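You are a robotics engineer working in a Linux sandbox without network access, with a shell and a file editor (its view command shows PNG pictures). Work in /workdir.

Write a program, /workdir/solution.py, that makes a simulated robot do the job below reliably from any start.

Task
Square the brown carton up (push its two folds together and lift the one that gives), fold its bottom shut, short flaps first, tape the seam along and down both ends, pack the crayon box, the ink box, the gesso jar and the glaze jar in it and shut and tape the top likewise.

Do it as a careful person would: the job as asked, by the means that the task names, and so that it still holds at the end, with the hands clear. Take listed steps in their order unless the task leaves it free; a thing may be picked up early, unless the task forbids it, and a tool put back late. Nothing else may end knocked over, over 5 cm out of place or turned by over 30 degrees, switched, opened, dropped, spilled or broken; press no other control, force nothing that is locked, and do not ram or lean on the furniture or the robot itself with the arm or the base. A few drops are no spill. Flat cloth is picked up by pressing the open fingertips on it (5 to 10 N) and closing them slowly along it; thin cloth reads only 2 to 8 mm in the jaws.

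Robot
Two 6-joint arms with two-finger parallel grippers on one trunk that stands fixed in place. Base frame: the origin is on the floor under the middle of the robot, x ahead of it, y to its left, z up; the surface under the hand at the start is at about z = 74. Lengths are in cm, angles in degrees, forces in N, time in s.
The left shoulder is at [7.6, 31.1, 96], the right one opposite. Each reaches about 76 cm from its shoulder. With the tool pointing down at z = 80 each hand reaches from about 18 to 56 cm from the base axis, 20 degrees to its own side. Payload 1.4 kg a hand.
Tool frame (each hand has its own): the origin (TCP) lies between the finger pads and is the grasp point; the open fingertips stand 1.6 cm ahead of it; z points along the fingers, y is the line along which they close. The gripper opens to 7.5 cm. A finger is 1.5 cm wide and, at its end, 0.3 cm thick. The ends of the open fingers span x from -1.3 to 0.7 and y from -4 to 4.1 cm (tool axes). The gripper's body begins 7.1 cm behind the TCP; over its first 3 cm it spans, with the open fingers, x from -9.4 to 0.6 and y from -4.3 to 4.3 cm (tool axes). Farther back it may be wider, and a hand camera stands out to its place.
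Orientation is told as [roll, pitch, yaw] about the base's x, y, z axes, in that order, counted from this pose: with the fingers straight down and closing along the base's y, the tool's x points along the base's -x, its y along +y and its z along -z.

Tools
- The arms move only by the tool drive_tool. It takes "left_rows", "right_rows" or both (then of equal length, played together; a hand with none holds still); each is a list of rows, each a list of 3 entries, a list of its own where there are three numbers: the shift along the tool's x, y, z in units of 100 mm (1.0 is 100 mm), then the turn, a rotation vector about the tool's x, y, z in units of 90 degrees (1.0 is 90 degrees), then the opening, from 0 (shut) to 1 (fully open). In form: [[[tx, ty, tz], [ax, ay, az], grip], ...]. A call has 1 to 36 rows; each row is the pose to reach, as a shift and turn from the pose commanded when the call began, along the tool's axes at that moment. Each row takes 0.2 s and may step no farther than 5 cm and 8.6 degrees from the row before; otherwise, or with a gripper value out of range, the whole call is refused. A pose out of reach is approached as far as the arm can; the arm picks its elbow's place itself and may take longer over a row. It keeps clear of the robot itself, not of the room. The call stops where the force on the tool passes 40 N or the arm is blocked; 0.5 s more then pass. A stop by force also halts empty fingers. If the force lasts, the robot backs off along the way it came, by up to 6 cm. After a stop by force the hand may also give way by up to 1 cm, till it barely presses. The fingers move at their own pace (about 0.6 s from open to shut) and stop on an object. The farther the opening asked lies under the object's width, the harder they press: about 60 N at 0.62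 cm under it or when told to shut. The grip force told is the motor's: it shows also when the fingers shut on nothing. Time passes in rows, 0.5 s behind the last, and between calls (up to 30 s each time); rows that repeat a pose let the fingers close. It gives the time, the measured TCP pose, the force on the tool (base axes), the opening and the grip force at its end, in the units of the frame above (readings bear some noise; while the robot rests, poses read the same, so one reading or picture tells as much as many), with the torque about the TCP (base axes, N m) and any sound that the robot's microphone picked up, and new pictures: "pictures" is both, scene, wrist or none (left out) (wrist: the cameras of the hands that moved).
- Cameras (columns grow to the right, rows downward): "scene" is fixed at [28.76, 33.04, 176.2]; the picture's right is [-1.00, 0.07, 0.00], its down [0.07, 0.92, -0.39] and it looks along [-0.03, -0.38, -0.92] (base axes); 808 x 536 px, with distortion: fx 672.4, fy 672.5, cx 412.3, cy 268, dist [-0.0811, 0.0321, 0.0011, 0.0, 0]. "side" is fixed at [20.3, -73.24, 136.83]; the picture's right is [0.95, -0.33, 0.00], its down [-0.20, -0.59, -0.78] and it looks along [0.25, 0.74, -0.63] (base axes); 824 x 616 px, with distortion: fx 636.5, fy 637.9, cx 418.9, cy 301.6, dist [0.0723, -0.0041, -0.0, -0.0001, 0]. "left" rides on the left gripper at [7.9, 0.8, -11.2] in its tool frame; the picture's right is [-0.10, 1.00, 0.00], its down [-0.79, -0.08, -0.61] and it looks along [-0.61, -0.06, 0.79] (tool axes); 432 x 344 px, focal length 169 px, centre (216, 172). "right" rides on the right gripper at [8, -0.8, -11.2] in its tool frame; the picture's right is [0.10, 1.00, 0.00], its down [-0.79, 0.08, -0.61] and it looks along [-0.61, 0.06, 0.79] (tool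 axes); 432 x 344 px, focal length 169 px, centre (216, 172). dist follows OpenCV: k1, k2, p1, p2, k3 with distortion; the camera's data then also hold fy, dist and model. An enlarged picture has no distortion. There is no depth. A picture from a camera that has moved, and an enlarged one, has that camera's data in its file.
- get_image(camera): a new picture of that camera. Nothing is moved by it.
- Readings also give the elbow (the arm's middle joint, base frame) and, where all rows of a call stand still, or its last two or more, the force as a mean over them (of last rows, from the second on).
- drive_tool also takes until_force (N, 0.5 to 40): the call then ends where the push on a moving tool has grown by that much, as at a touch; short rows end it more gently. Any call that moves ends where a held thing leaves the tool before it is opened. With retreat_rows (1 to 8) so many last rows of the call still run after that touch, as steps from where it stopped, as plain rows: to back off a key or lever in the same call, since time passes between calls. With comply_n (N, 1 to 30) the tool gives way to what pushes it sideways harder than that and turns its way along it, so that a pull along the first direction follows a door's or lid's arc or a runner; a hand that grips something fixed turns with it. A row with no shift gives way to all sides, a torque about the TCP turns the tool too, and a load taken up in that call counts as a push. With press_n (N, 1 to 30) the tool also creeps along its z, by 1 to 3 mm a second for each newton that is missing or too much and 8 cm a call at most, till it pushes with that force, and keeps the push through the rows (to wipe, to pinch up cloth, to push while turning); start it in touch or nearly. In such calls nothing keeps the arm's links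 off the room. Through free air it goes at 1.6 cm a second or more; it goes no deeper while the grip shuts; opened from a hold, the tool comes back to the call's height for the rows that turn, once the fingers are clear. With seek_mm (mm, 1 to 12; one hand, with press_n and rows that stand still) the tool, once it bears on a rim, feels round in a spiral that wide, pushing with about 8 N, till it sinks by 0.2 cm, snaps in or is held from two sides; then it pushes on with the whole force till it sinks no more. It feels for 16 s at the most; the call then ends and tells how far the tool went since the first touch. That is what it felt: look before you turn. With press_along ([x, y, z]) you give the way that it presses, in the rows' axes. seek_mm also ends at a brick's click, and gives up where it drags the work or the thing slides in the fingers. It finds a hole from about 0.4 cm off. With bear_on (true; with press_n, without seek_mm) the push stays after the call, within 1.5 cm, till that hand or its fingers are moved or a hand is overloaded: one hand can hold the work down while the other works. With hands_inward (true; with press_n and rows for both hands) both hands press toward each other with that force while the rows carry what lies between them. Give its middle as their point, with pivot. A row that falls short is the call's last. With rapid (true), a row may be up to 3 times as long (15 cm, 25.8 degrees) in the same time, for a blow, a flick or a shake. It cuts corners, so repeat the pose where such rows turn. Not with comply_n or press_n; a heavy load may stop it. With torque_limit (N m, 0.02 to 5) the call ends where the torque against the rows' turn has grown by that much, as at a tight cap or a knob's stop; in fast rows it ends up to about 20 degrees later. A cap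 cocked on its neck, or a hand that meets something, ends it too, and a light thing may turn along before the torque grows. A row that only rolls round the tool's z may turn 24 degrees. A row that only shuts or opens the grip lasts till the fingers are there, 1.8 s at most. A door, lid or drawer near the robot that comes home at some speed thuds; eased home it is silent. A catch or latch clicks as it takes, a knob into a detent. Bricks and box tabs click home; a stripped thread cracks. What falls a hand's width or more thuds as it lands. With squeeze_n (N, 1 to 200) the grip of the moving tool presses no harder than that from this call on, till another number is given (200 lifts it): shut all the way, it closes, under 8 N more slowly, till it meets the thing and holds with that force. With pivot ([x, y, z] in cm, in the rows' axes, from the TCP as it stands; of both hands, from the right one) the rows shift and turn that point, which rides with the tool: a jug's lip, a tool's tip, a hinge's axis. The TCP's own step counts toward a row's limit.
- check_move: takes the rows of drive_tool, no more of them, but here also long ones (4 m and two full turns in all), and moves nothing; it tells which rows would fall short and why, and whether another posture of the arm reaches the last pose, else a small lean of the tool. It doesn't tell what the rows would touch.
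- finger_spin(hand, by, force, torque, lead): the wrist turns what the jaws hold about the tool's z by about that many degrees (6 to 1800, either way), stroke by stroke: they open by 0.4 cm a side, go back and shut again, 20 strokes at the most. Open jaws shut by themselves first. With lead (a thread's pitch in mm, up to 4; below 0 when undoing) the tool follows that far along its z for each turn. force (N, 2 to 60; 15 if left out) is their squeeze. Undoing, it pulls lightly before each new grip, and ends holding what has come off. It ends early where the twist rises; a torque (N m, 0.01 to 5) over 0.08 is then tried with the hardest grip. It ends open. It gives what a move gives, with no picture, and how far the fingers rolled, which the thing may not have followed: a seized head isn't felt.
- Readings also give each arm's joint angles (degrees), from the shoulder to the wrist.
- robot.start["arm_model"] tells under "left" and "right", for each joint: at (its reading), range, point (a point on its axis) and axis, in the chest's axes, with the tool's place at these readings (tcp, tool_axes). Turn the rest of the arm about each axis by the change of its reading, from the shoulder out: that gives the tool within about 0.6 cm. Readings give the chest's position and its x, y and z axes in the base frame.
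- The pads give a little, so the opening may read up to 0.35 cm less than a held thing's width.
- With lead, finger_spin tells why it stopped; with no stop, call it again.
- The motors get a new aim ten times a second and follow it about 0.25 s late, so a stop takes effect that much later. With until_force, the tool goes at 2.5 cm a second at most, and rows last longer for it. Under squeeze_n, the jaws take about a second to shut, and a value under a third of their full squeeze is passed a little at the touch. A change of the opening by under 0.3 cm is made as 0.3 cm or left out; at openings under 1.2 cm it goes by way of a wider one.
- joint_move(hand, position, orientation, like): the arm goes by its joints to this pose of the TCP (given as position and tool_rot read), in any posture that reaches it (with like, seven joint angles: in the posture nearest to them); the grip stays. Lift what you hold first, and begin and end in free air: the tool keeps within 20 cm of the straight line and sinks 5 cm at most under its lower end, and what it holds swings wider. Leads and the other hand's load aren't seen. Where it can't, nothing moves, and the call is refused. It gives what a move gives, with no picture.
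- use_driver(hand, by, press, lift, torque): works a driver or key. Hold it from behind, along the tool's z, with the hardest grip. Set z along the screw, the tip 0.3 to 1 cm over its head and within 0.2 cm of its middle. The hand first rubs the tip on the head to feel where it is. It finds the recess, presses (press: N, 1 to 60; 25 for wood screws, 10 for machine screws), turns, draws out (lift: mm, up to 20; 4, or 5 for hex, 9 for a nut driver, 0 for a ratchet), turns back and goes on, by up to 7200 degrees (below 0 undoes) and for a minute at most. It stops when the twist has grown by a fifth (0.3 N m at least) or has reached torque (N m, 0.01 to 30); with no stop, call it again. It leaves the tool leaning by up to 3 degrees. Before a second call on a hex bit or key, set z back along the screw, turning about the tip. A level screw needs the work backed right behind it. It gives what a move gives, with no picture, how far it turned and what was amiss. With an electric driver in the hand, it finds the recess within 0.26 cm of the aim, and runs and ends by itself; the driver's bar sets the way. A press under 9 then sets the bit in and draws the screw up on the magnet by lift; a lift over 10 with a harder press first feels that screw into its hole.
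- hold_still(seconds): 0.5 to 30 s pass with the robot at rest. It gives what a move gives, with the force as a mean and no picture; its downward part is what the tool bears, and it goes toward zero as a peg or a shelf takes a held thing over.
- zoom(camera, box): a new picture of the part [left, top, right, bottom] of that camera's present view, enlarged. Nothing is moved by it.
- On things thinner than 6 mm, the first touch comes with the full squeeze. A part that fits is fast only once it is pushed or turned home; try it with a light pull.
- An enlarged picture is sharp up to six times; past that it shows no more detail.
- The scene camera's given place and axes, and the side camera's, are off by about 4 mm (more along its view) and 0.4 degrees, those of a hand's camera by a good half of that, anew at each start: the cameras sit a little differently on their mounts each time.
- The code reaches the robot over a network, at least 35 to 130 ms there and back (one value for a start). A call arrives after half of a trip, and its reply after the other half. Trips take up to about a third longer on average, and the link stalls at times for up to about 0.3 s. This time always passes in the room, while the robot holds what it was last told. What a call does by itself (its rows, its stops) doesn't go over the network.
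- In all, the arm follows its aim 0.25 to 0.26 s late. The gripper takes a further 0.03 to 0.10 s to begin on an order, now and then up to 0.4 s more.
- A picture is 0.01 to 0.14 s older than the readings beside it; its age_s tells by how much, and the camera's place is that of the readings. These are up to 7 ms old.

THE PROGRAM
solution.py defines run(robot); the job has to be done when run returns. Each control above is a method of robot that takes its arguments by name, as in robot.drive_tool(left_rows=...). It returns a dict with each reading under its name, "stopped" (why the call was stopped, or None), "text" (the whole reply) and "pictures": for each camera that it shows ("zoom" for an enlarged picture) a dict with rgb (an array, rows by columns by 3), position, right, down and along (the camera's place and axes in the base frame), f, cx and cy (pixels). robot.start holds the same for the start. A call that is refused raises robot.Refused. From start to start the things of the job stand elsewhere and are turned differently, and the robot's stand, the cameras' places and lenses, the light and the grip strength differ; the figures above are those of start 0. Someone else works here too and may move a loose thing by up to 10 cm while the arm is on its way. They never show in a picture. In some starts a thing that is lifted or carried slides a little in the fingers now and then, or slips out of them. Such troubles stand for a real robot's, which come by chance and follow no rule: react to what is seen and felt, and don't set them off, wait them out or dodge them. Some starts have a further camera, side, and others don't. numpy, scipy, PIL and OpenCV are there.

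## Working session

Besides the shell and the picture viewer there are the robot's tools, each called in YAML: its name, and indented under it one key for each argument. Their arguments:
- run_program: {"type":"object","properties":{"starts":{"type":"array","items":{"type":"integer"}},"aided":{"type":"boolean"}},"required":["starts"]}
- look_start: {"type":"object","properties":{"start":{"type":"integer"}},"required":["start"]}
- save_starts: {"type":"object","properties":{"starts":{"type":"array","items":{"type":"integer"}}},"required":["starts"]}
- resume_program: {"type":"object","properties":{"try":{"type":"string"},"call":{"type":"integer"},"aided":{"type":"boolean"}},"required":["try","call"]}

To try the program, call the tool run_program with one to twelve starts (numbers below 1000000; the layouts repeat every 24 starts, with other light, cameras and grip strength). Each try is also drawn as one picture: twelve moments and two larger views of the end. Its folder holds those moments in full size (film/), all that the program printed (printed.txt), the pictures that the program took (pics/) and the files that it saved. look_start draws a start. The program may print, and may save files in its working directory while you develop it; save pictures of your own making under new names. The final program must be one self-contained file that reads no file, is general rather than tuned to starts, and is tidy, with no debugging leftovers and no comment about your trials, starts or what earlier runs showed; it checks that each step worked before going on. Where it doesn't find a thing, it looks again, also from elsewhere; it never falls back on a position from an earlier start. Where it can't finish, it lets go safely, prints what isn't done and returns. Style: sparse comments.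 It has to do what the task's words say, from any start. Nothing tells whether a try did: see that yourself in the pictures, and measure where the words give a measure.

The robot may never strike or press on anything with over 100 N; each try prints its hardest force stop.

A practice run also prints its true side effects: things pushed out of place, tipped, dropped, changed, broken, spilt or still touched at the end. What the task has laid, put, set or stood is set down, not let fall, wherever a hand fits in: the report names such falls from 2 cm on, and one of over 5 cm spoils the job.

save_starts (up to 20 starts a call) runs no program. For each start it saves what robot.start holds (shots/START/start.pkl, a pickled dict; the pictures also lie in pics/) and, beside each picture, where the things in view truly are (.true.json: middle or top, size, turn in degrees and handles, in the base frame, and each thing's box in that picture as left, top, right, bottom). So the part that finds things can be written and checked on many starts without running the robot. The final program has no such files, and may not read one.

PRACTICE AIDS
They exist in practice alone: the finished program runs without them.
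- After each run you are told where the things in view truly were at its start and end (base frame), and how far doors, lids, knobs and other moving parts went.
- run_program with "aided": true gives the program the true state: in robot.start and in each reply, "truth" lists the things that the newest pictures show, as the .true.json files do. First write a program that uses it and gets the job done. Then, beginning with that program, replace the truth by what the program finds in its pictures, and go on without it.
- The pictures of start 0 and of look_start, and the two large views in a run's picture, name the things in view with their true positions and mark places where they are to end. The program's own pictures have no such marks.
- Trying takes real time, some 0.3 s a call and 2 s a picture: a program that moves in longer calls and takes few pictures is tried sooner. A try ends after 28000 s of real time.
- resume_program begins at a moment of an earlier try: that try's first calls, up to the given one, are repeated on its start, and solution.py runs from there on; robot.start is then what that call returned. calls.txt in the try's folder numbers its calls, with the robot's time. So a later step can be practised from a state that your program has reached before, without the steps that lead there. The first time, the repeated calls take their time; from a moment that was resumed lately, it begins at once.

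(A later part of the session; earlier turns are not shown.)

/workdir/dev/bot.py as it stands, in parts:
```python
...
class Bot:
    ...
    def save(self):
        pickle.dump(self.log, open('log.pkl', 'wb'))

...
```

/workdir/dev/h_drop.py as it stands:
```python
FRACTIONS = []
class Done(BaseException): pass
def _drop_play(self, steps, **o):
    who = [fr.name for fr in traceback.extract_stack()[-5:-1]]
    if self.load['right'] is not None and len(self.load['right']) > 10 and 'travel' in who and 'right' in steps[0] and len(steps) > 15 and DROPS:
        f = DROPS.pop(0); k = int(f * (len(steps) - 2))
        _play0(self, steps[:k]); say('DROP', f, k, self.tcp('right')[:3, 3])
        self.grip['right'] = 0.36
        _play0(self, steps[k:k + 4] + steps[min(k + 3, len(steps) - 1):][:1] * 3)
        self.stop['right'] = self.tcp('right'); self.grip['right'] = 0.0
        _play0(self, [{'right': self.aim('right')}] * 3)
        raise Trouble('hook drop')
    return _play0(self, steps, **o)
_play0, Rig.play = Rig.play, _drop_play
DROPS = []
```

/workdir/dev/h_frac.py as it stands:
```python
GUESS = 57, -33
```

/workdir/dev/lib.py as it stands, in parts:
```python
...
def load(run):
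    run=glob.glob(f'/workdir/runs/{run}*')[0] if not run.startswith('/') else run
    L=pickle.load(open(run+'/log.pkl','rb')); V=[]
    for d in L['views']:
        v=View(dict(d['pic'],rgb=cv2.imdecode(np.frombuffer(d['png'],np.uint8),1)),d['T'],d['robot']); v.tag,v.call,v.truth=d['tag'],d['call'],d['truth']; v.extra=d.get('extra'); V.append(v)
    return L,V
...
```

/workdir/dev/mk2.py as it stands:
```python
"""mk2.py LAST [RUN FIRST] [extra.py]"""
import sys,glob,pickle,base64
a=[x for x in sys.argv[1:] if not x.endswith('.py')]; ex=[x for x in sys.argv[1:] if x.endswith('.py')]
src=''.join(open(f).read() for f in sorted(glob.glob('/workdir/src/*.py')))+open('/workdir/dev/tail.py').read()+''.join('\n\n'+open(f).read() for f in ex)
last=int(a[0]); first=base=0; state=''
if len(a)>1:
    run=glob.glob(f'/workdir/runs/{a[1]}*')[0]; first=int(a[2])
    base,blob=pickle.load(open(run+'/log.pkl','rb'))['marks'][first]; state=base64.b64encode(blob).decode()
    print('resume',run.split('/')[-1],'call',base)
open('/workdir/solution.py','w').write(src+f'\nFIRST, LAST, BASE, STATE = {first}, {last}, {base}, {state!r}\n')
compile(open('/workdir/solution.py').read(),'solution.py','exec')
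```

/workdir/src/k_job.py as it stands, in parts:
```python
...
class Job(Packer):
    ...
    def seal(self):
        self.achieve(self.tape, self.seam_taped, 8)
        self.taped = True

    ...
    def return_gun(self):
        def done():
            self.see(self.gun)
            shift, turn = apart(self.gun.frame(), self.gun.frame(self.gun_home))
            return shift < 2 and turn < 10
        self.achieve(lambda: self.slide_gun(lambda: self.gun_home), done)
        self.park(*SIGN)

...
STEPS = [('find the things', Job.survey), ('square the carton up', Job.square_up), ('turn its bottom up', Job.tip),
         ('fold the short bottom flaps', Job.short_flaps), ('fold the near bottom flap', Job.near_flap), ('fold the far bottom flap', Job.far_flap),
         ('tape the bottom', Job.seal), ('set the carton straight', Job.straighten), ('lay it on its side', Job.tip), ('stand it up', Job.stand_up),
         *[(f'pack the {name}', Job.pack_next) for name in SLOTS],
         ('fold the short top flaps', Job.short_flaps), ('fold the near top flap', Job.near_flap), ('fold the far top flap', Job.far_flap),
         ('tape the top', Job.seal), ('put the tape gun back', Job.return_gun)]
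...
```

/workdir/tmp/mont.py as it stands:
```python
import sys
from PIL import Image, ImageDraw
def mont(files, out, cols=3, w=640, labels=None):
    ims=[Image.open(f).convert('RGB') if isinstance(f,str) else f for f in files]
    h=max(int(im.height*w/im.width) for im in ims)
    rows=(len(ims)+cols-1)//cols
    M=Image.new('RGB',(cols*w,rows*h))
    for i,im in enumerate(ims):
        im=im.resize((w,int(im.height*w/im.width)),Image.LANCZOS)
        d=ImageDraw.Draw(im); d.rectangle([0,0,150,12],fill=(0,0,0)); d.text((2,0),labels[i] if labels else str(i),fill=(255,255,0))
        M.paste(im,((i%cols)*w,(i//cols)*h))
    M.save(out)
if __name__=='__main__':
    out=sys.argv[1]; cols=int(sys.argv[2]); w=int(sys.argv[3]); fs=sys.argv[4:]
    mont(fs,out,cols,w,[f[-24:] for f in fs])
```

```bash
cd /workdir; cat dev/h_drop1.py; cat dev/tail.py; ls runs | tail -22; tail -12 runs/075_start505/notes.txt; cat src/c_rig.py
```

```text
def _seal(job):
    DROPS.append(0.1 + 0.9 * (abs(hash(tuple(job.carton.x))) % 1000) / 1000)
    try: job.tape()
    except Trouble as t: say(t)
def extra(job):
    job.rig.wait(2); job.unload('right'); job.park('left', 'right'); job.rig.view('scene', np.array([52., -42, 74]), 30)
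    say('TRUE', REC.truth.get('red tape gun'), 'leaflet', job.leaflet.x, 'carton', job.carton.x[:3], 'mat', job.mat.ravel())
STEPS[6] = ('drop', _seal)


# ================= development harness =================
import pickle, base64, zlib, time as _time, traceback
np.set_printoptions(suppress=True, precision=2, linewidth=200, legacy='1.25')


class Recorder:
    def __init__(self, robot, base):
        self.robot, self.count, self.Refused, self.start = robot, base, robot.Refused, robot.start
        self.truth, self.log, self.views, self.marks, self.notes = {}, [], [], {}, []
        self.time = 0
        self.take(robot.start, 'start', {})

    def take(self, r, name, kw):
        for t in r.get('truth', []):
            self.truth[t['name'].replace('brown carton ', '')] = dict(t, call=self.count)
        self.time = r.get('time', self.time)
        self.log.append(dict({k: v for k, v in r.items() if k not in ('pictures', 'truth')}, call=self.count, name=name))

    def __getattr__(self, name):
        def call(**kw):
            r = getattr(self.robot, name)(**kw)
            self.count += 1
            self.take(r, name, kw)
            if r.get('stopped'):
                say('STOP', r['stopped'][:140])
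            if 'thud' in str(r.get('heard', '')):
                say('THUD', name)
            return r
        return call


def keep(view, tag, extra=None):
    pic = {k: v for k, v in view.picture.items() if k != 'rgb'}
    REC.views.append(dict(pic=pic, png=cv2.imencode('.jpg', view.rgb, [1, 97])[1].tobytes(), T=view.T, robot=view.robot, tag=tag, call=REC.count, truth=dict(REC.truth), extra=extra))


def say(*a):
    REC.notes.append(' '.join(map(str, [f'#{REC.count} t{REC.time:.0f}', *[('%.2f' % x if isinstance(x, float) else x) for x in a]])))


def freeze(o, memo):
    if isinstance(o, Recorder): return ('$robot',)
    if isinstance(o, View): return ('$view', {k: v for k, v in o.picture.items() if k != 'rgb'}, o.rgb.shape)
    if isinstance(o, (Bench, Rig, Arm, Thing)):
        if id(o) in memo: return ('$ref', memo[id(o)])
        memo[id(o)] = len(memo)
        return ('$obj', type(o).__name__, memo[id(o)], {k: freeze(v, memo) for k, v in o.__dict__.items() if k not in ('solids', 'play')})
    if isinstance(o, dict): return {k: freeze(v, memo) for k, v in o.items() if k not in ('pictures', 'truth')}
    if isinstance(o, list) or isinstance(o, tuple) and any(isinstance(v, Thing) for v in o): return [freeze(v, memo) for v in o]
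    return o


def thaw(o, memo, fresh):
    if isinstance(o, tuple) and o and isinstance(o[0], str) and o[0][0] == '$':
        if o[0] == '$robot': return REC
        if o[0] == '$view': return View(dict(o[1], rgb=np.zeros(o[2], np.uint8)))
        if o[0] == '$ref': return memo[o[1]]
        cls = Job if o[1] == 'Job' else type(fresh[o[3]['name']]) if 'name' in o[3] else globals()[o[1]]
        obj = memo[o[2]] = cls.__new__(cls)
        if 'name' in o[3]: obj.__dict__.update(fresh[o[3]['name']].__dict__)
        obj.__dict__.update({k: thaw(v, memo, fresh) for k, v in o[3].items() if not ('name' in o[3] and k in ('steps',))})
        return obj
    if isinstance(o, dict): return {k: thaw(v, memo, fresh) for k, v in o.items()}
    if isinstance(o, list): return [thaw(v, memo, fresh) for v in o]
    return o


def true_state(thing):
    T = REC.truth
    if thing.name == 'carton':
        out = []
        if 'left wall' in T and 'right wall' in T:
            a, b = (np.array(T[n]['centre']) for n in ('left wall', 'right wall'))
            out += ['true', (a + b) / 2, 'axis', np.array(T['left wall']['axis']), 'age', REC.count - min(T['left wall']['call'], T['right wall']['call'])]
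        if 'left wall' in T: out += ['corner', T['left wall']['now']]
        if 'brown carton' in T: out += ['yaw', T['brown carton']['yaw'], 'tilt', T['brown carton']['tilt']]
        out += [{n.replace(' flap', ''): int(t['now']) for n, t in T.items() if 'flap' in n and abs(t['now']) > 3}]
        return out
    t = T.get({'tape gun': 'red tape gun'}.get(thing.name, thing.name))
    if not t: return []
    if thing.name == 'tape gun': return ['handle', at(thing.frame(), HANDLE)[:2], 'true', np.array(t['handles'][0]), t['yaw'], t.get('tilt')]
    return ['true', np.array(t['centre']), t['yaw'], t.get('tilt')]


def instrument():
    fit, see, view, inspect = Thing.fit, Bench.see, Rig.view, Bench.inspect

    def fit2(self, *a, **k):
        x, q = fit(self, *a, **k); self.last_quality = q
        if q < FOUND: say('  poor fit', self.name, x, q)
        return x, q

    def see2(self, thing, *a, **k):
        views = see(self, thing, *a, **k)
        say('  see', thing.name, thing.x, 'q', float(thing.last_quality), len(views), *true_state(thing))
        REC.marks.setdefault('seen', []).append((REC.count, thing.name, thing.x.copy(), getattr(thing, 'lying', None), np.array(getattr(thing, 'lower', 0)), [v.call for v in views if hasattr(v, 'call')]))
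        return views

    def view2(self, camera, *a, **k):
        v = view(self, camera, *a, **k); v.call = REC.count
        if REC.keeping: keep(v, camera)
        return v
    Thing.fit, Bench.see, Rig.view = fit2, see2, view2
    globals()['note'] = lambda *a: say('   .', *[{k: np.round(v, 2) for k, v in x.items()} if isinstance(x, dict) else x for x in a])
    globals()['print'] = lambda *a: say('PRINT', *a)


def run(robot):
    global REC
    import builtins
    REC = Recorder(robot, BASE)
    instrument()
    if STATE:
        fresh = [Carton(), tape_gun()[0], Leaflet(), *[w[0] for w in goods()]]
        job = thaw(pickle.loads(zlib.decompress(base64.b64decode(STATE))), {}, {t.name: t for t in fresh})
        job.__dict__.setdefault('held', {}); job.rig.__dict__.setdefault('aims', {}); job.rig.__dict__.setdefault('weight', dict.fromkeys(SIGN, (ZERO, ZERO)))
    else:
        job = Job(REC)
    t0 = _time.time()
    try:
        for k in range(FIRST, min(LAST + 1, len(STEPS))):
            REC.marks[k] = (REC.count, zlib.compress(pickle.dumps(freeze(job, {}))))
            REC.keeping = k > 0
            say('==', k, STEPS[k][0])
            STEPS[k][1](job)
            if k == 0: say('table', job.table, 'front', job.front, 'leaflet', job.leaflet.x, *[(t.name[:4], t.x[:3].round(1).tolist()) for t in [job.carton, job.gun] + job.loose])
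        REC.marks[k + 1] = (REC.count, zlib.compress(pickle.dumps(freeze(job, {}))))
        if 'extra' in globals(): extra(job)
        builtins.print('ok', REC.count, int(REC.time), int(_time.time() - t0))
    except Exception as e:
        say(traceback.format_exc()[-900:]); builtins.print('FAILED', k, repr(e))
    finally:
        pickle.dump(dict(log=REC.log, views=REC.views, marks=REC.marks), open('log.pkl', 'wb'))
        open('notes.txt', 'w').write('\n'.join(REC.notes) + '\n')
074_start421
074_start422
074_start423
074_start424
074_start428
074_start431
075_start504
075_start505
075_start506
075_start507
075_start509
075_start511
075_start513
075_start515
075_start517
075_start521
075_start524
075_start527
076_start505
077_start505
078_start505
079_start505
#111 t268    . tilt 10 None
#127 t306   see carton [ 42.3  -11.45   1.35  73.7   90.2   -2.    70.    42.    70.  ] q 0.40 3 true [ 42.3  -11.35  87.1 ] axis [0. 0. 1.] age 0 corner 89.70 yaw -89.00 tilt 90 {'front bottom': 41, 'left bottom': 86, 'right bottom': 86}
#127 t306 == 5 fold the far bottom flap
#131 t313   see carton [ 42.3  -11.45   0.75  73.7   89.8   -2.    70.    42.    70.  ] q 0.40 3 true [ 42.3  -11.35  87.1 ] axis [0. 0. 1.] age 0 corner 89.70 yaw -89.00 tilt 90 {'front bottom': 41, 'left bottom': 86, 'right bottom': 86}
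#131 t313    . tilt 20 [ 41. -16.  45.]
#144 t350   see carton [ 40.65 -16.3   44.7   73.7   89.8   42.    70.    42.    70.  ] q 0.44 3 true [ 40.75 -16.15  87.1 ] axis [0. 0. 1.] age 3 corner 89.70 yaw -45.00 tilt 90 {'back bottom': 42, 'front bottom': 41, 'left bottom': 86, 'right bottom': 86}
#144 t350 == 6 drop
#148 t362   see tape gun [ 53.3  -46.75  -3.6   73.7 ] q 0.66 2 handle [ 40.56 -48.55] true [ 40.3 -48.3  76.9] -4.00 0
#161 t383   see tape gun [ 46.54 -42.02  29.8   73.7 ] q 0.71 2 handle [ 36.89 -50.54] true [ 36.8 -50.6  76.9] 30.00 0
#169 t396 DROP 0.32 8 [ 40.16 -49.08  83.88]
#171 t399 hook drop
#175 t408 TRUE {'name': 'red tape gun', 'centre': [19.7, -52.3, 96.3], 'size': [30.7, 12.5, 5.8], 'yaw': 130.0, 'tilt': 48, 'foot_top_z': [82.5, 110.2], 'handles': [[25.0, -55.8, 103.4]], 'call': 175} leaflet [ 64.5  -16.75  -0.15  73.7 ] carton [ 40.65 -16.3   44.7 ] mat [ 33. -53.  70.  21.]
# ---------------------------------------------------------------- moving and looking

TRUNK = [Block(np.eye(4), [-8, -46, 0], [16.4, 46, 86]), Block(np.eye(4), [-8, -3.5, 0], [-1.5, 3.5, 200])]
PARK = {'left': tool([22, 58, 100], 40, 20), 'right': tool([22, -55, 100], -40, 20)}
BOWS = sorted(product((0, -4, 4), range(-12, 13, 3), (0, 3, 6, 10)), key=norm)


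def between(last, station, count):
    return [{side: blend(last[side], T, (i + 1) / count) for side, T in station.items()} for i in range(count)]


def spaced(last, stations, cm, deg):
    """Steps of at most that size from the hands' last poses through the stations."""
    steps = []
    for station in stations:
        steps += between(last, station, int((np.array([apart(last[side], T) for side, T in station.items()]) / [cm, deg]).max()) + 1)
        last = station
    return steps


class Rig:
    """The robot, spoken to in calibrated poses."""

    def __init__(self, robot):
        self.robot, self.now = robot, robot.start
        self.arm = {side: Arm(side) for side in SIGN}
        self.sent = {side: self.reading(side) for side in SIGN}
        self.grip = {side: min(1.0, self.width(side) / SPAN) for side in SIGN}
        self.load, self.weight, self.aims = dict.fromkeys(SIGN), dict.fromkeys(SIGN, (ZERO, ZERO)), {}
        self.adrift, self.stop = set(), {}
        self.lens = {camera: View(robot.start['pictures'][camera]) for camera in ('scene', *SIGN)}
        self.mount = {side: inv(self.sent[side]) @ self.lens[side].T for side in SIGN}
        self.scene_error = np.eye(4)
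        self.heard = ''

    def reading(self, side):
        R = Rotation.from_euler('xyz', self.now[side + '_tool_rot'], degrees=True).as_matrix()
        return pose(self.now[side + '_position'], R @ DOWN)

    def tcp(self, side):
        return self.arm[side].from_readings(self.reading(side), self.sent[side])

    def aim(self, side):
        return self.aims[side] if side in self.aims else self.tcp(side)

    def width(self, side):
        return self.now[side + '_grip_width']

    def balls(self, side, loaded=True):
        arm = self.arm[side]
        return arm.balls(arm.joints(self.tcp(side)), min(1.0, self.width(side) / SPAN), self.load[side] if loaded else None)

    def play(self, steps, **options):
        """Sends the hands through their poses, a step to a row, bearing what they carry."""
        told = [{side: self.arm[side].to_readings(self.arm[side].pushing(T, self.weight[side])) for side, T in step.items()} for step in steps]
        told, self.heard = spaced(self.sent, told, 4.9, 8.5), ''
        while told:
            batch, told = told[:36], told[36:]
            rows = {side + '_rows': [[(D[:3, 3] / 10).tolist(), (rotvec(D[:3, :3]) / 90).tolist(), float(self.grip[side])]
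                                     for D in (inv(self.sent[side]) @ step[side] for step in batch)] for side in batch[0]}
            try:
                self.now = self.robot.drive_tool(pictures='none', **rows, **options)
            except self.robot.Refused as refusal:
                raise Trouble(f'a move was refused: {refusal}')
            self.heard += str(self.now.get('heard') or '')
            self.stop.update({side: self.tcp(side) for side in SIGN if self.now['stopped'] or self.width(side) > 1})
            short = np.zeros(2)
            if self.now['stopped'] or 'out of reach' in self.now['text']:
                short = np.array(re.findall(r'short by ([\d.]+) cm and ([\d.]+) deg', self.now['text']) or [(9, 9)], float)
                self.adrift = set(SIGN)
            if self.now['stopped'] or (short > [1, 3]).any():
                self.sent.update({side: self.reading(side) for side in batch[0]})
                self.aims.update({side: self.tcp(side) for side in batch[0]})
                raise Trouble(f'a move was cut short: {self.now["stopped"] or "out of reach"}')
            self.sent.update(batch[-1])
        self.aims.update(steps[-1])

    def glide(self, *stations, cm=2.5, deg=6.0, rest=0, **options):
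        """Straight moves through the stations, each a pose for one hand or both."""
        for station in stations:
            for side, T in station.items():
                if self.arm[side].margin(self.arm[side].joints(T)) < 0:
                    raise Trouble(f'a pose is out of reach of the {side} arm')
        steps = [{side: self.aim(side) for side in SIGN}]
        for step in spaced(steps[0], stations, cm, deg):
            # A stretched arm has to swing its elbow far for a short step, and would stray if it hurried.
            last = steps[-1]
            swing = max(abs(self.arm[side].joints(T) - self.arm[side].joints(last[side]))[:3].max() for side, T in step.items())
            steps += between(last, step, int(swing / (4 * cm)) + 1)
        self.play(steps[1:] + steps[-1:] * rest, **options)

    def settle(self, poses, points, within=0.07):
        """Corrects the aims until each hand's point stands where its pose has it. Returns the corrections."""
        trims = dict.fromkeys(poses, ZERO)
        for _ in range(6):
            self.glide({side: moved(T, trims[side]) for side, T in poses.items()}, cm=1.0, rest=1)
            misses = {side: at(T, points[side]) - at(self.tcp(side), points[side]) for side, T in poses.items()}
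            if all(abs(miss[2]) < within and norm(miss) < 3 * within for miss in misses.values()):
                break
            trims = {side: np.clip(trims[side] + 0.8 * misses[side], -1.2, 1.2) for side in poses}
        return trims

    def jaws(self, side, grip, **options):
        self.grip[side] = grip
        self.play([{side: self.aim(side)}] * 2, **options)
        return self.width(side)

    def wait(self, seconds):
        self.now = self.robot.hold_still(seconds=seconds)

    def clearance(self, side, q, blocks, other=None, grip=None, load=None):
        balls = self.arm[side].balls(q, self.grip[side] if grip is None else grip, self.load[side] if load is None else load)
        gaps = [block.gap(balls) for block in blocks] + [block.gap(balls[:-5]) - 1 for block in TRUNK]
        return min(gaps + ([] if other is None else [ball_gap(balls, other) - 1.5]))

    def low_way(self, side, start, goal, bow):
        """Postures that turn the hand as the joints would by themselves, but keep its load on a flat arc."""
        arm, point, shares = self.arm[side], self.weight[side][1], np.linspace(0, 1, 9)
        poses = [arm.place(start + s * (goal - start)) for s in shares]
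        arc = np.linspace(at(poses[0], point), at(poses[-1], point), 9) + np.outer(np.minimum(1.4 * sin(180 * shares), 1), bow)
        return [arm.joints(moved(T, p - at(T, point))) for T, p in zip(poses, arc)]

    def route(self, side, start, goal, blocks):
        """Postures that lead round the blocks and the other arm."""
        arm, other = self.arm[side], self.balls(OTHER[side]) + [0, 0, 0, 3.5]
        room = lambda q: self.clearance(side, q, blocks, other)
        ends = [(q, room(q)) for q in (start, goal)]
        need = lambda q: min([3.0] + [gap - 0.3 + 0.06 * norm(q - end) for end, gap in ends])

        def free(a, b):
            shares = np.linspace(0, 1, int(abs(b - a).max() / 2.5) + 2)[1:]
            return all(room(q) >= need(q) for q in a + np.outer(shares, b - a))

        if free(start, goal):
            return [start, goal]
        for bow in BOWS * (self.load[side] is not None):
            way = self.low_way(side, start, goal, bow)
            if min(map(arm.margin, way[1:-1])) > 8 and all(room(q) >= need(q) for q in way) and all(map(free, way, way[1:])):
                note('low', bow)
                return way
        random, trees = np.random.default_rng(0), ([[start]], [[goal]])
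        for attempt in range(1500):
            tree, far = trees[attempt % 2], trees[1 - attempt % 2]
            q = start + (goal - start) * random.random() + random.normal(size=6) * min(45, 10 + attempt / 4)
            branch = min(tree, key=lambda b: norm(b[-1] - q))
            q = branch[-1] + (q - branch[-1]) * min(1, 40 / norm(q - branch[-1]))
            if arm.margin(q) > 5 and free(branch[-1], q):
                tree.append(branch + [q])
                link = min(far, key=lambda b: norm(b[-1] - q))
                if free(q, link[-1]):
                    way = (tree[-1] + link[::-1])[::1 if attempt % 2 == 0 else -1]
                    short, i = way[:1], 0
                    while i < len(way) - 1:
                        i = next(j for j in range(len(way) - 1, i, -1) if j == i + 1 or free(way[i], way[j]))
                        short.append(way[i])
                    return short
        raise Trouble(f'the {side} arm finds no free way')

    def travel(self, side, T, blocks, cm=3.8, deg=7.5):
        arm = self.arm[side]
        if arm.margin(arm.joints(T)) < 0:
            raise Trouble(f'a pose is out of reach of the {side} arm')
        way = self.route(side, arm.joints(self.aim(side)), arm.joints(T), blocks)
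        path = []
        for a, b in zip(way, way[1:]):
            probe = [arm.place(q) for q in np.linspace(a, b, 11)]
            count = int(10 * (np.array([apart(A, B) for A, B in zip(probe, probe[1:])]) / [cm, deg]).max()) + 1
            path += [arm.place(q) for q in np.linspace(a, b, count + 1)[1:]]
        self.play([{side: T} for T in path + path[-1:]])
        if side in self.adrift:
            self.anchor(side)

    def anchor(self, side):
        """After a stop the pose that the arm was last told is unknown; an absolute move sets it anew."""
        T = self.sent[side]
        angles = Rotation.from_matrix(T[:3, :3] @ DOWN).as_euler('xyz', degrees=True)
        try:
            self.now = self.robot.joint_move(hand=side, position=T[:3, 3].tolist(), orientation=angles.tolist(),
                                             like=list(self.now[side + '_joint angles']))
            self.adrift.discard(side)
        except self.robot.Refused:
            pass

    def camera_pose(self, camera):
        if camera == 'scene':
            return self.lens[camera].T @ self.scene_error
        return self.tcp(camera) @ self.mount[camera] @ self.arm[camera].mount

    def view(self, camera, target=None, radius=None):
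        """A new picture; with a target, enlarged to that radius round it."""
        T = self.camera_pose(camera)
        if target is None:
            picture = self.robot.get_image(camera=camera)['pictures'][camera]
        else:
            whole = self.lens[camera].at(T)
            half = np.clip(radius * whole.scale(target) / whole.size[1], 0.08, 0.5) * whole.size
            middle = np.clip(whole.pixels(target), half, whole.size - half)
            box = np.r_[middle - half, middle + half].astype(int).tolist()
            picture = self.robot.zoom(camera=camera, box=box)['pictures']['zoom']
        return View(picture, T, np.vstack([self.balls(side, False) for side in SIGN]))
```

```bash
cd /workdir; cat > dev/h_seal.py <<'EOF'
def _go(job):
    DROPS.append(FRAC)
    def skip(): del job.take_gun
    job.take_gun = skip
    job.seal()
    job.return_gun()
STEPS[7] = ('drop and seal', _go)
EOF
echo "FRAC = 0.7" > dev/h_frac.py; python3 dev/mk2.py 7 075_start506 7 dev/h_drop.py dev/h_frac.py dev/h_seal.py; for r in runs/075*; do echo $r $(grep -c . $r/notes.txt) $(grep TRUE $r/notes.txt | cut -c1-110); done
```

```text
resume 075_start506 call 169
runs/075_start504 37 #172 t399 TRUE {'name': 'red tape gun', 'centre': [20.3, -52.9, 96.1], 'size': [30.7, 12.5, 5.8], 'yaw': 132.0
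runs/075_start505 37 #175 t408 TRUE {'name': 'red tape gun', 'centre': [19.7, -52.3, 96.3], 'size': [30.7, 12.5, 5.8], 'yaw': 130.0
runs/075_start506 37 #173 t407 TRUE {'name': 'red tape gun', 'centre': [19.8, -52.5, 96.1], 'size': [30.7, 12.5, 5.8], 'yaw': 130.0
runs/075_start507 37 #173 t399 TRUE {'name': 'red tape gun', 'centre': [19.9, -52.7, 96.2], 'size': [30.7, 12.5, 5.8], 'yaw': 131.0
runs/075_start509 37 #170 t400 TRUE {'name': 'red tape gun', 'centre': [19.8, -52.8, 96.3], 'size': [30.7, 12.5, 5.8], 'yaw': 131.0
runs/075_start511 37 #172 t419 TRUE {'name': 'red tape gun', 'centre': [20.0, -53.0, 96.4], 'size': [30.7, 12.5, 5.8], 'yaw': 132.0
runs/075_start513 37 #171 t400 TRUE {'name': 'red tape gun', 'centre': [19.2, -52.4, 96.6], 'size': [30.7, 12.5, 5.8], 'yaw': 129.0
runs/075_start515 37 #175 t408 TRUE {'name': 'red tape gun', 'centre': [19.9, -52.7, 96.1], 'size': [30.7, 12.5, 5.8], 'yaw': 130.0
runs/075_start517 48 #193 t467 TRUE {'name': 'red tape gun', 'centre': [19.7, -52.5, 96.2], 'size': [30.7, 12.5, 5.8], 'yaw': 130.0
runs/075_start521 37 #171 t419 TRUE {'name': 'red tape gun', 'centre': [19.9, -52.6, 96.2], 'size': [30.7, 12.5, 5.8], 'yaw': 130.0
runs/075_start524 37 #171 t396 TRUE {'name': 'red tape gun', 'centre': [19.4, -52.1, 96.2], 'size': [30.7, 12.5, 5.8], 'yaw': 129.0
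runs/075_start527 37 #169 t396 TRUE {'name': 'red tape gun', 'centre': [19.4, -52.4, 96.4], 'size': [30.7, 12.5, 5.8], 'yaw': 129.0
```

resume_program:
  try: "075_start506"
  call: 169
  aided: true

```text
start 506: the program ran to its end; ended at 625 s after 85 calls; force stops 0; side effects: none; picture: runs/080_start506/film.png
truly, at the start (base frame, cm): crayon box middle [56.3, 12.7, 75.2], turned -86.0 degrees; brown carton inside top [40.6, -12.4, 82.3], turned -80.0 degrees; ink box middle [65.9, 11.0, 75.8], turned -129.0 degrees; gesso jar middle [47.1, 7.7, 76.0], turned -53.0 degrees; glaze jar middle [40.6, 17.0, 76.0], turned 91.0 degrees; brown carton front bottom flap middle [36.0, -13.2, 74.2], turned to 0.0 degrees (shut 90.0, open 0.0); brown carton left bottom flap middle [35.8, -10.2, 74.8], turned to 0.0 degrees (shut 90.0, open 0.0); brown carton left wall middle [44.4, -8.6, 74.8], turned to 2.0 degrees (shut 90.0, open 0.0); brown carton back bottom flap middle [38.9, -29.0, 75.1], turned to 0.0 degrees (shut 90.0, open 0.0); brown carton back wall middle [47.8, -27.3, 75.1], turned to 178.0 degrees (shut 90.0, open 0.0); brown carton right bottom flap middle [39.8, -31.8, 74.5], turned to -0.0 degrees (shut 90.0, open 0.0); brown carton right wall middle [48.4, -30.3, 74.5], turned to 2.0 degrees (shut 90.0, open 0.0); brown carton left top flap middle [53.0, -7.0, 74.8], turned to 0.0 degrees (shut 90.0, open 0.0); brown carton front top flap middle [53.9, -9.9, 74.2], turned to 0.0 degrees (shut 90.0, open 0.0); brown carton back top flap middle [56.8, -25.6, 75.1], turned to 0.0 degrees (shut 90.0, open 0.0); brown carton right top flap middle [57.0, -28.7, 74.5], turned to -0.0 degrees (shut 90.0, open 0.0)
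truly, at the end (base frame, cm): brown carton middle [40.6, -21.6, 87.1], turned -45.0 degrees; crayon box middle [56.3, 12.7, 75.2], turned -86.0 degrees; brown carton inside top [46.4, -15.9, 91.6], turned -45.0 degrees; ink box middle [65.9, 11.0, 75.8], turned -129.0 degrees; gesso jar middle [47.1, 7.7, 76.0], turned -53.0 degrees; glaze jar middle [40.6, 17.0, 76.0], turned 91.0 degrees; brown carton front bottom flap middle [42.3, -20.0, 95.5], turned to 35.1 degrees (shut 90.0, open 0.0); brown carton left bottom flap middle [41.4, -10.9, 92.1], turned to 86.1 degrees (shut 90.0, open 0.0); brown carton left wall middle [38.6, -8.0, 87.1], turned to 89.5 degrees (shut 90.0, open 0.0); brown carton back bottom flap middle [50.3, -12.1, 95.2], turned to 43.4 degrees (shut 90.0, open 0.0); brown carton right bottom flap middle [51.5, -20.9, 92.0], turned to 86.9 degrees (shut 90.0, open 0.0); brown carton back wall middle [52.3, -10.2, 87.1], turned to 90.5 degrees (shut 90.0, open 0.0); brown carton left top flap middle [38.6, -8.0, 78.4], turned to -0.0 degrees (shut 90.0, open 0.0); brown carton right wall middle [54.3, -23.8, 87.1], turned to 89.5 degrees (shut 90.0, open 0.0); brown carton front top flap middle [40.6, -21.6, 78.0], turned to 0.3 degrees (shut 90.0, open 0.0); brown carton back top flap middle [52.3, -10.2, 78.0], turned to 0.8 degrees (shut 90.0, open 0.0)
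truly, parts that move: brown carton front bottom flap turns from 90 (shut) to 0 (open) degrees: 0 at the start, -1.2 to 75.2 on the way, 35.1 at the end; brown carton left bottom flap turns from 90 (shut) to 0 (open) degrees: 0 at the start, 0 to 120.2 on the way, 86.1 at the end; brown carton left wall turns from 90 (shut) to 0 (open) degrees: 2 at the start, 2 to 135 on the way, 89.5 at the end; brown carton back bottom flap turns from 90 (shut) to 0 (open) degrees: 0 at the start, -0.9 to 77.7 on the way, 43.4 at the end; brown carton back wall turns from 90 (shut) to 0 (open) degrees: 178 at the start, 45 to 178 on the way, 90.5 at the end; brown carton right bottom flap turns from 90 (shut) to 0 (open) degrees: -0 at the start, -0 to 117.5 on the way, 86.9 at the end; brown carton right wall turns from 90 (shut) to 0 (open) degrees: 2 at the start, 2 to 135 on the way, 89.5 at the end; brown carton left top flap turns from 90 (shut) to 0 (open) degrees: 0 at the start, 0 to 0 on the way, -0 at the end
FAILED 7 Trouble('it did not work in several tries')
```

```bash
cd /workdir; cut -c1-260 runs/080_start506/notes.txt
```

```text
#169 t399 == 7 drop and seal
#171 t408 DROP 0.70 18 [ 59.39 -52.13 106.49]
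#173 t412 PRINT Trying again: hook drop.
#177 t416   poor fit tape gun [ 55.95 -58.79  90.    73.7 ] 0.11
#177 t416   poor fit tape gun [ 57.95 -59.24  98.4   73.7 ] 0.15
#177 t416    . fallen [(array([ 55.95, -58.79,  90.  ,  73.7 ]), 0.06832974561884787), (array([ 57.95, -59.24,  98.4 ,  73.7 ]), 0.09040516261483743)]
#180 t433   poor fit tape gun [ 55.55 -58.44  89.6   73.7 ] 0.11
#180 t433   poor fit tape gun [ 57.8  -58.09  97.8   73.7 ] 0.12
#180 t433    . fallen [(array([ 55.55, -58.44,  89.6 ,  73.7 ]), 0.06854481946434274), (array([ 57.8 , -58.09,  97.8 ,  73.7 ]), 0.07369199082328623)]
#183 t451   poor fit tape gun [ 54.95 -58.99  91.8   73.7 ] 0.18
#183 t451   poor fit tape gun [ 54.95 -59.24 116.4   73.7 ] 0.15
#183 t451    . fallen [(array([ 54.95, -58.99,  91.8 ,  73.7 ]), 0.11079366018848631), (array([ 54.95, -59.24, 116.4 ,  73.7 ]), 0.0876454327631597)]
#185 t451   poor fit tape gun [ 75.   -43.89  64.6   73.7 ] -0.02
#188 t469   poor fit tape gun [ 73.55 -50.94  60.4   73.7 ] -0.06
#191 t473   poor fit tape gun [ 58.1  -56.14  81.8   73.7 ] 0.04
#194 t477   poor fit tape gun [ 75.1  -43.84  65.2   73.7 ] -0.04
#195 t477   poor fit tape gun [ 54.05 -68.95   2.4   73.7 ] 0.06
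#195 t477   poor fit tape gun [ 59.55 -81.1  -98.2   73.7 ] 0.11
#195 t477   poor fit tape gun [ 54.9 -59.   92.   73.7] 0.16
#195 t477   poor fit tape gun [  18.9    18.75 -172.2    73.7 ] 0.07
#200 t491   poor fit tape gun [  55.2  -68.9 -178.    73.7] 0.08
#200 t491   poor fit tape gun [ 59.35 -80.3  -99.6   73.7 ] 0.10
#200 t491   poor fit tape gun [65.35 10.15 89.8  73.7 ] 0.06
#200 t491   poor fit tape gun [  59.45    1.05 -138.2    73.7 ] 0.02
#200 t491   poor fit tape gun [ 55.8  -58.95  88.8   73.7 ] 0.16
#200 t491   poor fit tape gun [ 11.85  13.3  -31.2   73.7 ] -0.17
#200 t491   poor fit tape gun [ 19.    31.05 170.4   73.7 ] 0.03
#200 t491   poor fit tape gun [ 91.  -56.7  63.2  73.7] 0.06
#203 t504   poor fit tape gun [  55.15  -68.85 -177.4    73.7 ] 0.08
#203 t504   poor fit tape gun [ 60.  -77.6 -97.4  73.7] 0.06
#203 t504   poor fit tape gun [64.75 11.3  11.   73.7 ] 0.05
#203 t504   poor fit tape gun [ 55.8  -58.95  89.    73.7 ] 0.16
#203 t504   poor fit tape gun [  59.5    1.  -138.2   73.7] 0.02
#203 t504   poor fit tape gun [ 19.2  35.2 162.8  73.7] -0.01
#203 t504   poor fit tape gun [  19.05   17.95 -169.2    73.7 ] 0.02
#203 t504   poor fit tape gun [ 19.   31.1 170.2  73.7] 0.04
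#203 t504   poor fit tape gun [ 50.6 -72.3  67.6  73.7] 0.06
#203 t504   poor fit tape gun [ 17.    2.2 181.   73.7] 0.09
#203 t504   poor fit tape gun [ 95.25 -57.45 -36.6   73.7 ] 0.04
#203 t504   poor fit tape gun [ 14.7  -9.7 133.6  73.7] 0.07
#207 t522 PRINT Once more: the tape gun is not to be seen.
#212 t528   see carton [ 45.9  -16.05  44.85  73.7   89.8   42.    70.    34.    74.  ] q 0.35 3 true [ 46.45 -15.9   87.1 ] axis [0. 0. 1.] age 0 corner 89.50 yaw -45.00 tilt 90 {'right bottom': 86, 'front bottom': 35, 'back bottom': 43, 'left bottom': 86}
#213 t536 PRINT Trying again: there is no room or reach to take the tape gun.
#218 t542   see carton [ 46.   -16.05  44.85  73.7   90.    42.    70.    42.    70.  ] q 0.34 3 true [ 46.45 -15.9   87.1 ] axis [0. 0. 1.] age 0 corner 89.50 yaw -45.00 tilt 90 {'right bottom': 86, 'front bottom': 35, 'back bottom': 43, 'left bottom': 86}
#219 t550 PRINT Trying again: there is no room or reach to take the tape gun.
#224 t556   see carton [ 45.95 -16.05  44.55  73.7   90.    42.    70.    42.    70.  ] q 0.36 3 true [ 46.45 -15.9   87.1 ] axis [0. 0. 1.] age 0 corner 89.50 yaw -45.00 tilt 90 {'right bottom': 86, 'front bottom': 35, 'back bottom': 43, 'left bottom': 86}
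#225 t564 PRINT Trying again: there is no room or reach to take the tape gun.
#230 t570   see carton [ 45.95 -16.    44.7   73.7   90.    42.    70.    42.    70.  ] q 0.34 3 true [ 46.45 -15.9   87.1 ] axis [0. 0. 1.] age 0 corner 89.50 yaw -45.00 tilt 90 {'right bottom': 86, 'front bottom': 35, 'back bottom': 43, 'left bottom': 86}
#231 t578 PRINT Trying again: there is no room or reach to take the tape gun.
#236 t584   see carton [ 45.9  -16.    44.55  73.7   90.    42.    70.    42.    70.  ] q 0.37 3 true [ 46.45 -15.9   87.1 ] axis [0. 0. 1.] age 0 corner 89.50 yaw -45.00 tilt 90 {'right bottom': 86, 'front bottom': 35, 'back bottom': 43, 'left bottom': 86}
#237 t591 PRINT Trying again: there is no room or reach to take the tape gun.
#242 t597   see carton [ 45.95 -16.    44.4   73.7   90.    42.    70.    42.    70.  ] q 0.34 3 true [ 46.45 -15.9   87.1 ] axis [0. 0. 1.] age 0 corner 89.50 yaw -45.00 tilt 90 {'right bottom': 86, 'front bottom': 35, 'back bottom': 43, 'left bottom': 86}
#243 t605 PRINT Trying again: there is no room or reach to take the tape gun.
#248 t611   see carton [ 45.95 -16.05  44.85  73.7   90.    42.    70.    42.    70.  ] q 0.35 3 true [ 46.45 -15.9   87.1 ] axis [0. 0. 1.] age 0 corner 89.50 yaw -45.00 tilt 90 {'right bottom': 86, 'front bottom': 35, 'back bottom': 43, 'left bottom': 86}
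#249 t618 PRINT Trying again: there is no room or reach to take the tape gun.
#254 t624   see carton [ 45.95 -16.05  44.55  73.7   90.    42.    70.    42.    70.  ] q 0.35 3 true [ 46.45 -15.9   87.1 ] axis [0. 0. 1.] age 0 corner 89.50 yaw -45.00 tilt 90 {'right bottom': 86, 'front bottom': 35, 'back bottom': 43, 'left bottom': 86}
#254 t624 Traceback (most recent call last):
  File "solution.py", line 2141, in run
    STEPS[k][1](job)
    ~~~~~~~~~~~^^^^^
  File "solution.py", line 2177, in _go
    job.seal()
    ~~~~~~~~^^
  File "solution.py", line 1975, in seal
    self.achieve(self.tape, self.seam_taped, 8)
    ~~~~~~~~~~~~^^^^^^^^^^^^^^^^^^^^^^^^^^^^^^^
  File "solution.py", line 1919, in achieve
    raise Trouble('it did not work in several tries')
<run_path>.Trouble: it did not work in several tries
```

```bash
cd /workdir; ls runs/080_start506/film | head -20; python3 dev/ov.py 080_start506 175,176,177 raw; cat dev/ov.py
```

```text
00_0s.png
01_25s.png
02_44s.png
03_72s.png
04_115s.png
05_148s.png
06_201s.png
07_261s.png
08_333s.png
09_433s.png
10_504s.png
11_625s.png
"""ov.py RUN CALL [true flaps F R N L]: the views of the see() that ended at that call, with the fitted carton."""
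exec(open('/workdir/dev/lib.py').read())
L,V=load(sys.argv[1]); ims=[]
for call in map(int,sys.argv[2].split(',')):
    s=[m for m in L['marks']['seen'] if m[0]==call][-1]
    t={'carton':Carton,'tape gun':tape_gun}.get(s[1],lambda:{b[0].name:b[0] for b in goods()}[s[1]])()
    t.x=s[2].copy()
    if s[1]=='carton': t.lying,t.lower=s[3],s[4]
    for v in V:
        if v.call in s[5]:
            sh=t.shape()
            if 'raw' in sys.argv: sh.edges=np.array([sh.edges.min(0),sh.edges.max(0)]); sh.visible=lambda P,e:np.ones(len(P),bool); im=Image.fromarray(v.rgb).resize((640,480))
            else: im=overlay(v,[sh])
            ims.append(im.resize((480,360)))
W=Image.new('RGB',(480*3,360*((len(ims)+2)//3)))
for i,im in enumerate(ims): W.paste(im,(480*(i%3),360*(i//3)))
W.save('/workdir/tmp/ov.png')Traceback (most recent call last):
  File "/workdir/dev/ov.py", line 5, in <module>
    s=[m for m in L['marks']['seen'] if m[0]==call][-1]
      ~~~~~~~~~~~~~~~~~~~~~~~~~~~~~~~~~~~~~~~~~~~~~^^^^
IndexError: list index out of range
```

View /workdir/tmp/ov.png

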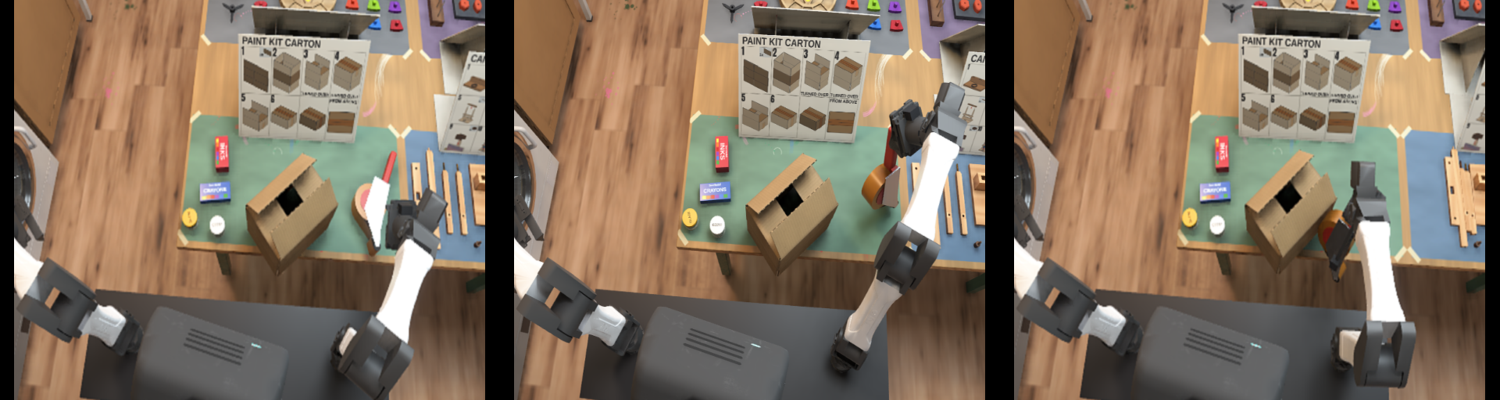

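```bash
cd /workdir; cat > dev/vw.py <<'EOF'
"""vw.py RUN CALL,CALL: raw views"""
exec(open('/workdir/dev/lib.py').read())
L,V=load(sys.argv[1]); calls=list(map(int,sys.argv[2].split(',')))
ims=[Image.fromarray(v.rgb).resize((500,380)) for v in V if v.call in calls]
W=Image.new('RGB',(500*3,380*((len(ims)+2)//3)))
for i,im in enumerate(ims): W.paste(im,(500*(i%3),380*(i//3)))
W.save('/workdir/tmp/ov.png'); print([(v.call,v.tag) for v in V][:30])
print([v.truth.get('red tape gun') for v in V if v.call in calls][-1])
EOF
python3 dev/vw.py 080_start506 175,176,177,178,179,180
```

```text
[(176, 'scene'), (177, 'right'), (179, 'scene'), (180, 'right'), (182, 'scene'), (183, 'right'), (184, 'scene'), (185, 'right'), (187, 'scene'), (188, 'right'), (190, 'scene'), (191, 'right'), (193, 'scene'), (194, 'right'), (195, 'scene'), (198, 'scene'), (199, 'left'), (200, 'right'), (202, 'scene'), (203, 'right'), (206, 'scene'), (207, 'left'), (210, 'scene'), (211, 'left'), (212, 'right'), (216, 'scene'), (217, 'left'), (218, 'right'), (222, 'scene'), (223, 'left')]
{'name': 'red tape gun', 'centre': [58.3, -62.8, 79.1], 'size': [30.7, 12.5, 5.8], 'yaw': 89.0, 'tilt': 90, 'foot_top_z': [68.4, 89.9], 'handles': [[58.1, -72.2, 77.8]], 'call': 177}
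```

View /workdir/tmp/ov.png

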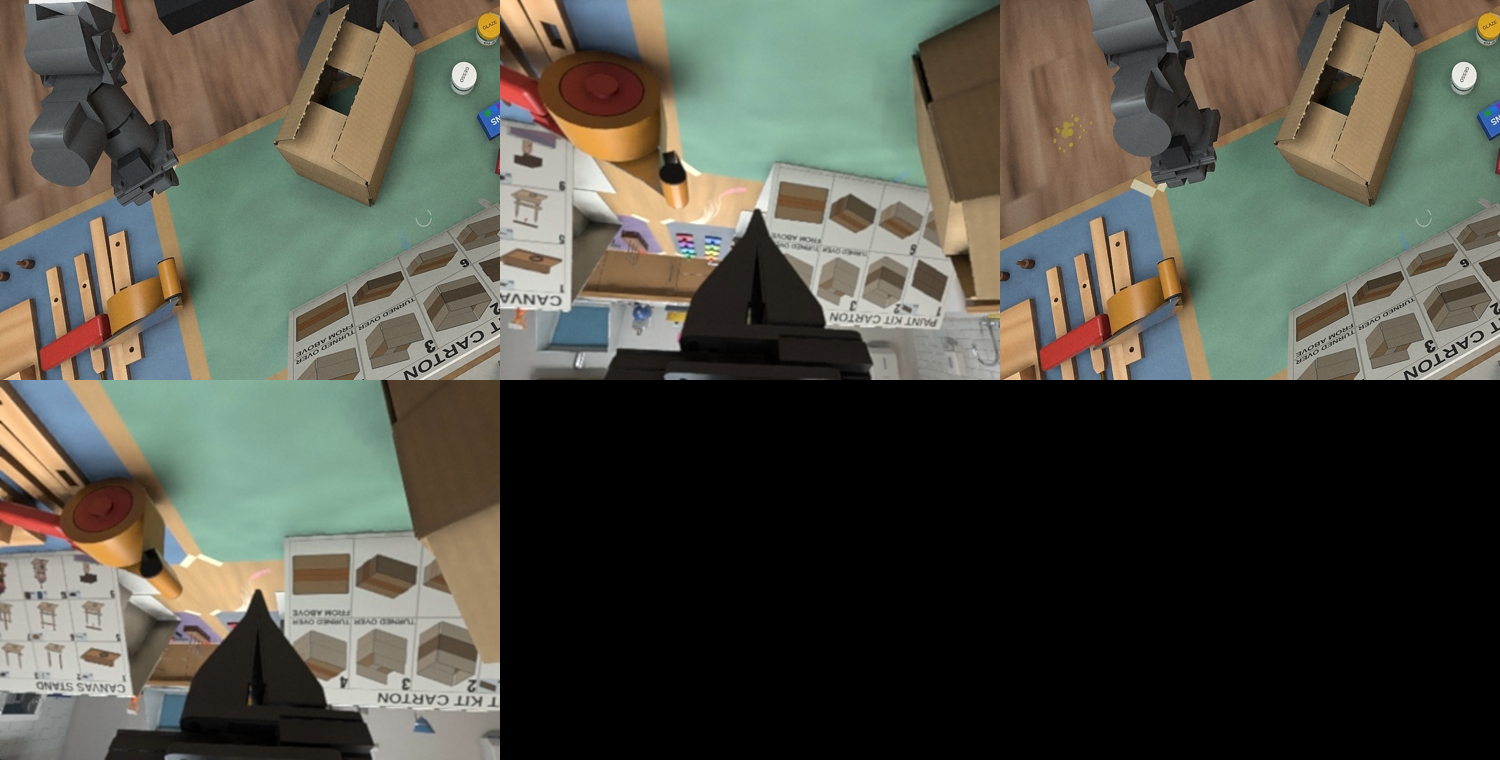

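```bash
cd /workdir; cat tmp/gpath.py; sed -n '/def travel/,/def park/p' src/f_bench.py; grep -n "def hover" -A32 src/f_bench.py
```

```text
exec(open('/workdir/dev/dry.py').read().split("if __name__")[0])
def run1(k):
    j=dry_job(k); out=[]
    play=j.rig.play
    def play2(steps,**o):
        who=[fr.name for fr in traceback.extract_stack()[-6:-1]]
        if 'right' in j.held and j.held['right'][0] is j.gun and 'travel' in who and 'right' in steps[0]:
            G=[s['right']@inv(j.held['right'][1]) for s in steps]
            out.append((j.stage,who[-4:-2],len(G),[(*at(g,j.gun.weight[1]).round().astype(int).tolist(),int(np.degrees(np.arccos(min(1,g[2,2]))))) for g in G[::max(1,len(G)//6)]]))
        play(steps,**o)
    j.rig.play=play2
    for j.stage in range(1,7): STEPS[j.stage][1](j)
    print(k,'home',j.gun_home[:3].round(),'dock',j.gun.x[:3].round(),'carton',j.carton.x[:3].round(),'front',round(j.front))
    for o in out: print('   ',*o[1:2],o[2],str(o[3]).replace(' ',''))
note=lambda *a: print("      ",*[str(x).replace("np.float64","").replace("(","").replace(")","") for x in a]) if a[0]=="low" else 0
for k in map(int,sys.argv[1:]): run1(k)
    def travel(self, side, T):
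        self.rig.travel(side, T, self.blocks())

    def watch(self, side, target, home, slants=(45, 35, 55, 25), glance=0):
        """Takes a hand to where its camera sees the target from about the bearing `home`, by `glance` to its left."""
        rig, blocks, other = self.rig, self.blocks(), self.rig.balls(OTHER[side]) + [0, 0, 0, 5]
        options = [tool(target + far * rot(EZ, way) @ rot(EY, slant)[:, 2], way + 180 - glance, slant - 14, point=rig.mount[side][:3, 3])
                   for way in home + np.array([0, 20, -20, 45, -45, 75, -75]) for slant in slants for far in (40, 34, 46, 28)]
        room, T = best(options, lambda T: self.merit(side, [T], blocks, rig.grip[side], other), 3)
        self.travel(side, T if room > 0 else PARK[side])

    def look(self, target, radius):
        """Pictures from each camera that has the target before it."""
        rig, views = self.rig, []
        for camera, lens in rig.lens.items():
            view = lens.at(rig.camera_pose(camera))
            if (abs(view.pixels(target) / view.size - 0.5) < 0.5).all() and (camera == 'scene' or norm(view.eye - target) < 60):
                views.append(rig.view(camera, target, radius))
        return views or [rig.view('scene')]

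    def look_round(self, target, radius, swerve=0):
        for side in SIGN:
            if self.rig.load[side] is None and norm(self.rig.arm[side].base - target) < 78:
                self.watch(side, target, bearing(self.rig.arm[side].base - target) - SIGN[side] * (20 - swerve))
        return self.look(target, radius)

    def see(self, thing, reach=11, views=None):
        """Finds a thing near where it was, if need be from elsewhere. Returns the pictures that showed it."""
        middle = thing.shape().middle
        radius = reach + norm(thing.shape().edges - middle).max() * 0.8
        views = views or self.look(middle, radius)
        for looks, swerve in enumerate((0, 40, -30, None)):
            x, quality = self.fit(thing, views, reach, 60 if looks else 20)
            if quality > FOUND - 0.025 * looks * (thing is self.carton):
                thing.x = x
                return views
            if swerve is not None:
                views = self.look_round(middle, radius + 10, swerve)
        if not thing.colour:
            raise Trouble(f'the {thing.name} is not to be seen')
        self.discover(thing, views + [self.rig.view('scene')])
        return views

    def park(self, *sides):
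160:    def hover(self, thing, poses):
161-        """Takes hands to their poses(), which depend on where the thing is, until it is seen to have stayed there."""
162-        for _ in range(4):
163-            before, aims = thing.frame(), poses()
164-            for side, T in aims.items():
165-                self.travel(side, T)
166-            self.see(thing)
167-            shift, turn = apart(before, thing.frame())
168-            if shift < 2 and turn < 10:
169-                for side, T in poses().items():
170-                    if np.max(np.array(apart(self.rig.aim(side), T)) / [2, 10]) > 1:
171-                        self.travel(side, T)
172-                return
173-        raise Trouble(f'the {thing.name} does not stay in its place')
174-
175-    def inspect(self, flaps=(), corner=False):
176-        """Looks the carton over, with the hands out of the way, and measures the angles named."""
177-        carton = self.carton
178-        views = self.look_round(carton.shape().middle, 28)
179-        if corner:
180-            fits = []
181-            for carton.x[4] in (90, 70, 45, 20, 2):
182-                fits.append(carton.fit(views, 12, 21))
183-            carton.x = max(fits, key=lambda entry: entry[1])[0]
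184-        carton.x = carton.fit(views, 9, 21)[0]
185-        for flap in flaps:
186-            carton.scan(views, [flap], np.arange(-18, 95, 4))
187-        self.see(carton, 2, views)
188-        return views
189-
190-    def spots(self, lying, wish=(41, -12), yaws=(0,)):
191-        """Places (x, y, yaw) near the wish that leave the squared carton room to lie or to stand, the best first."""
192-        depth = 2 * FLAP + HEIGHT if lying else WIDTH + 1
```

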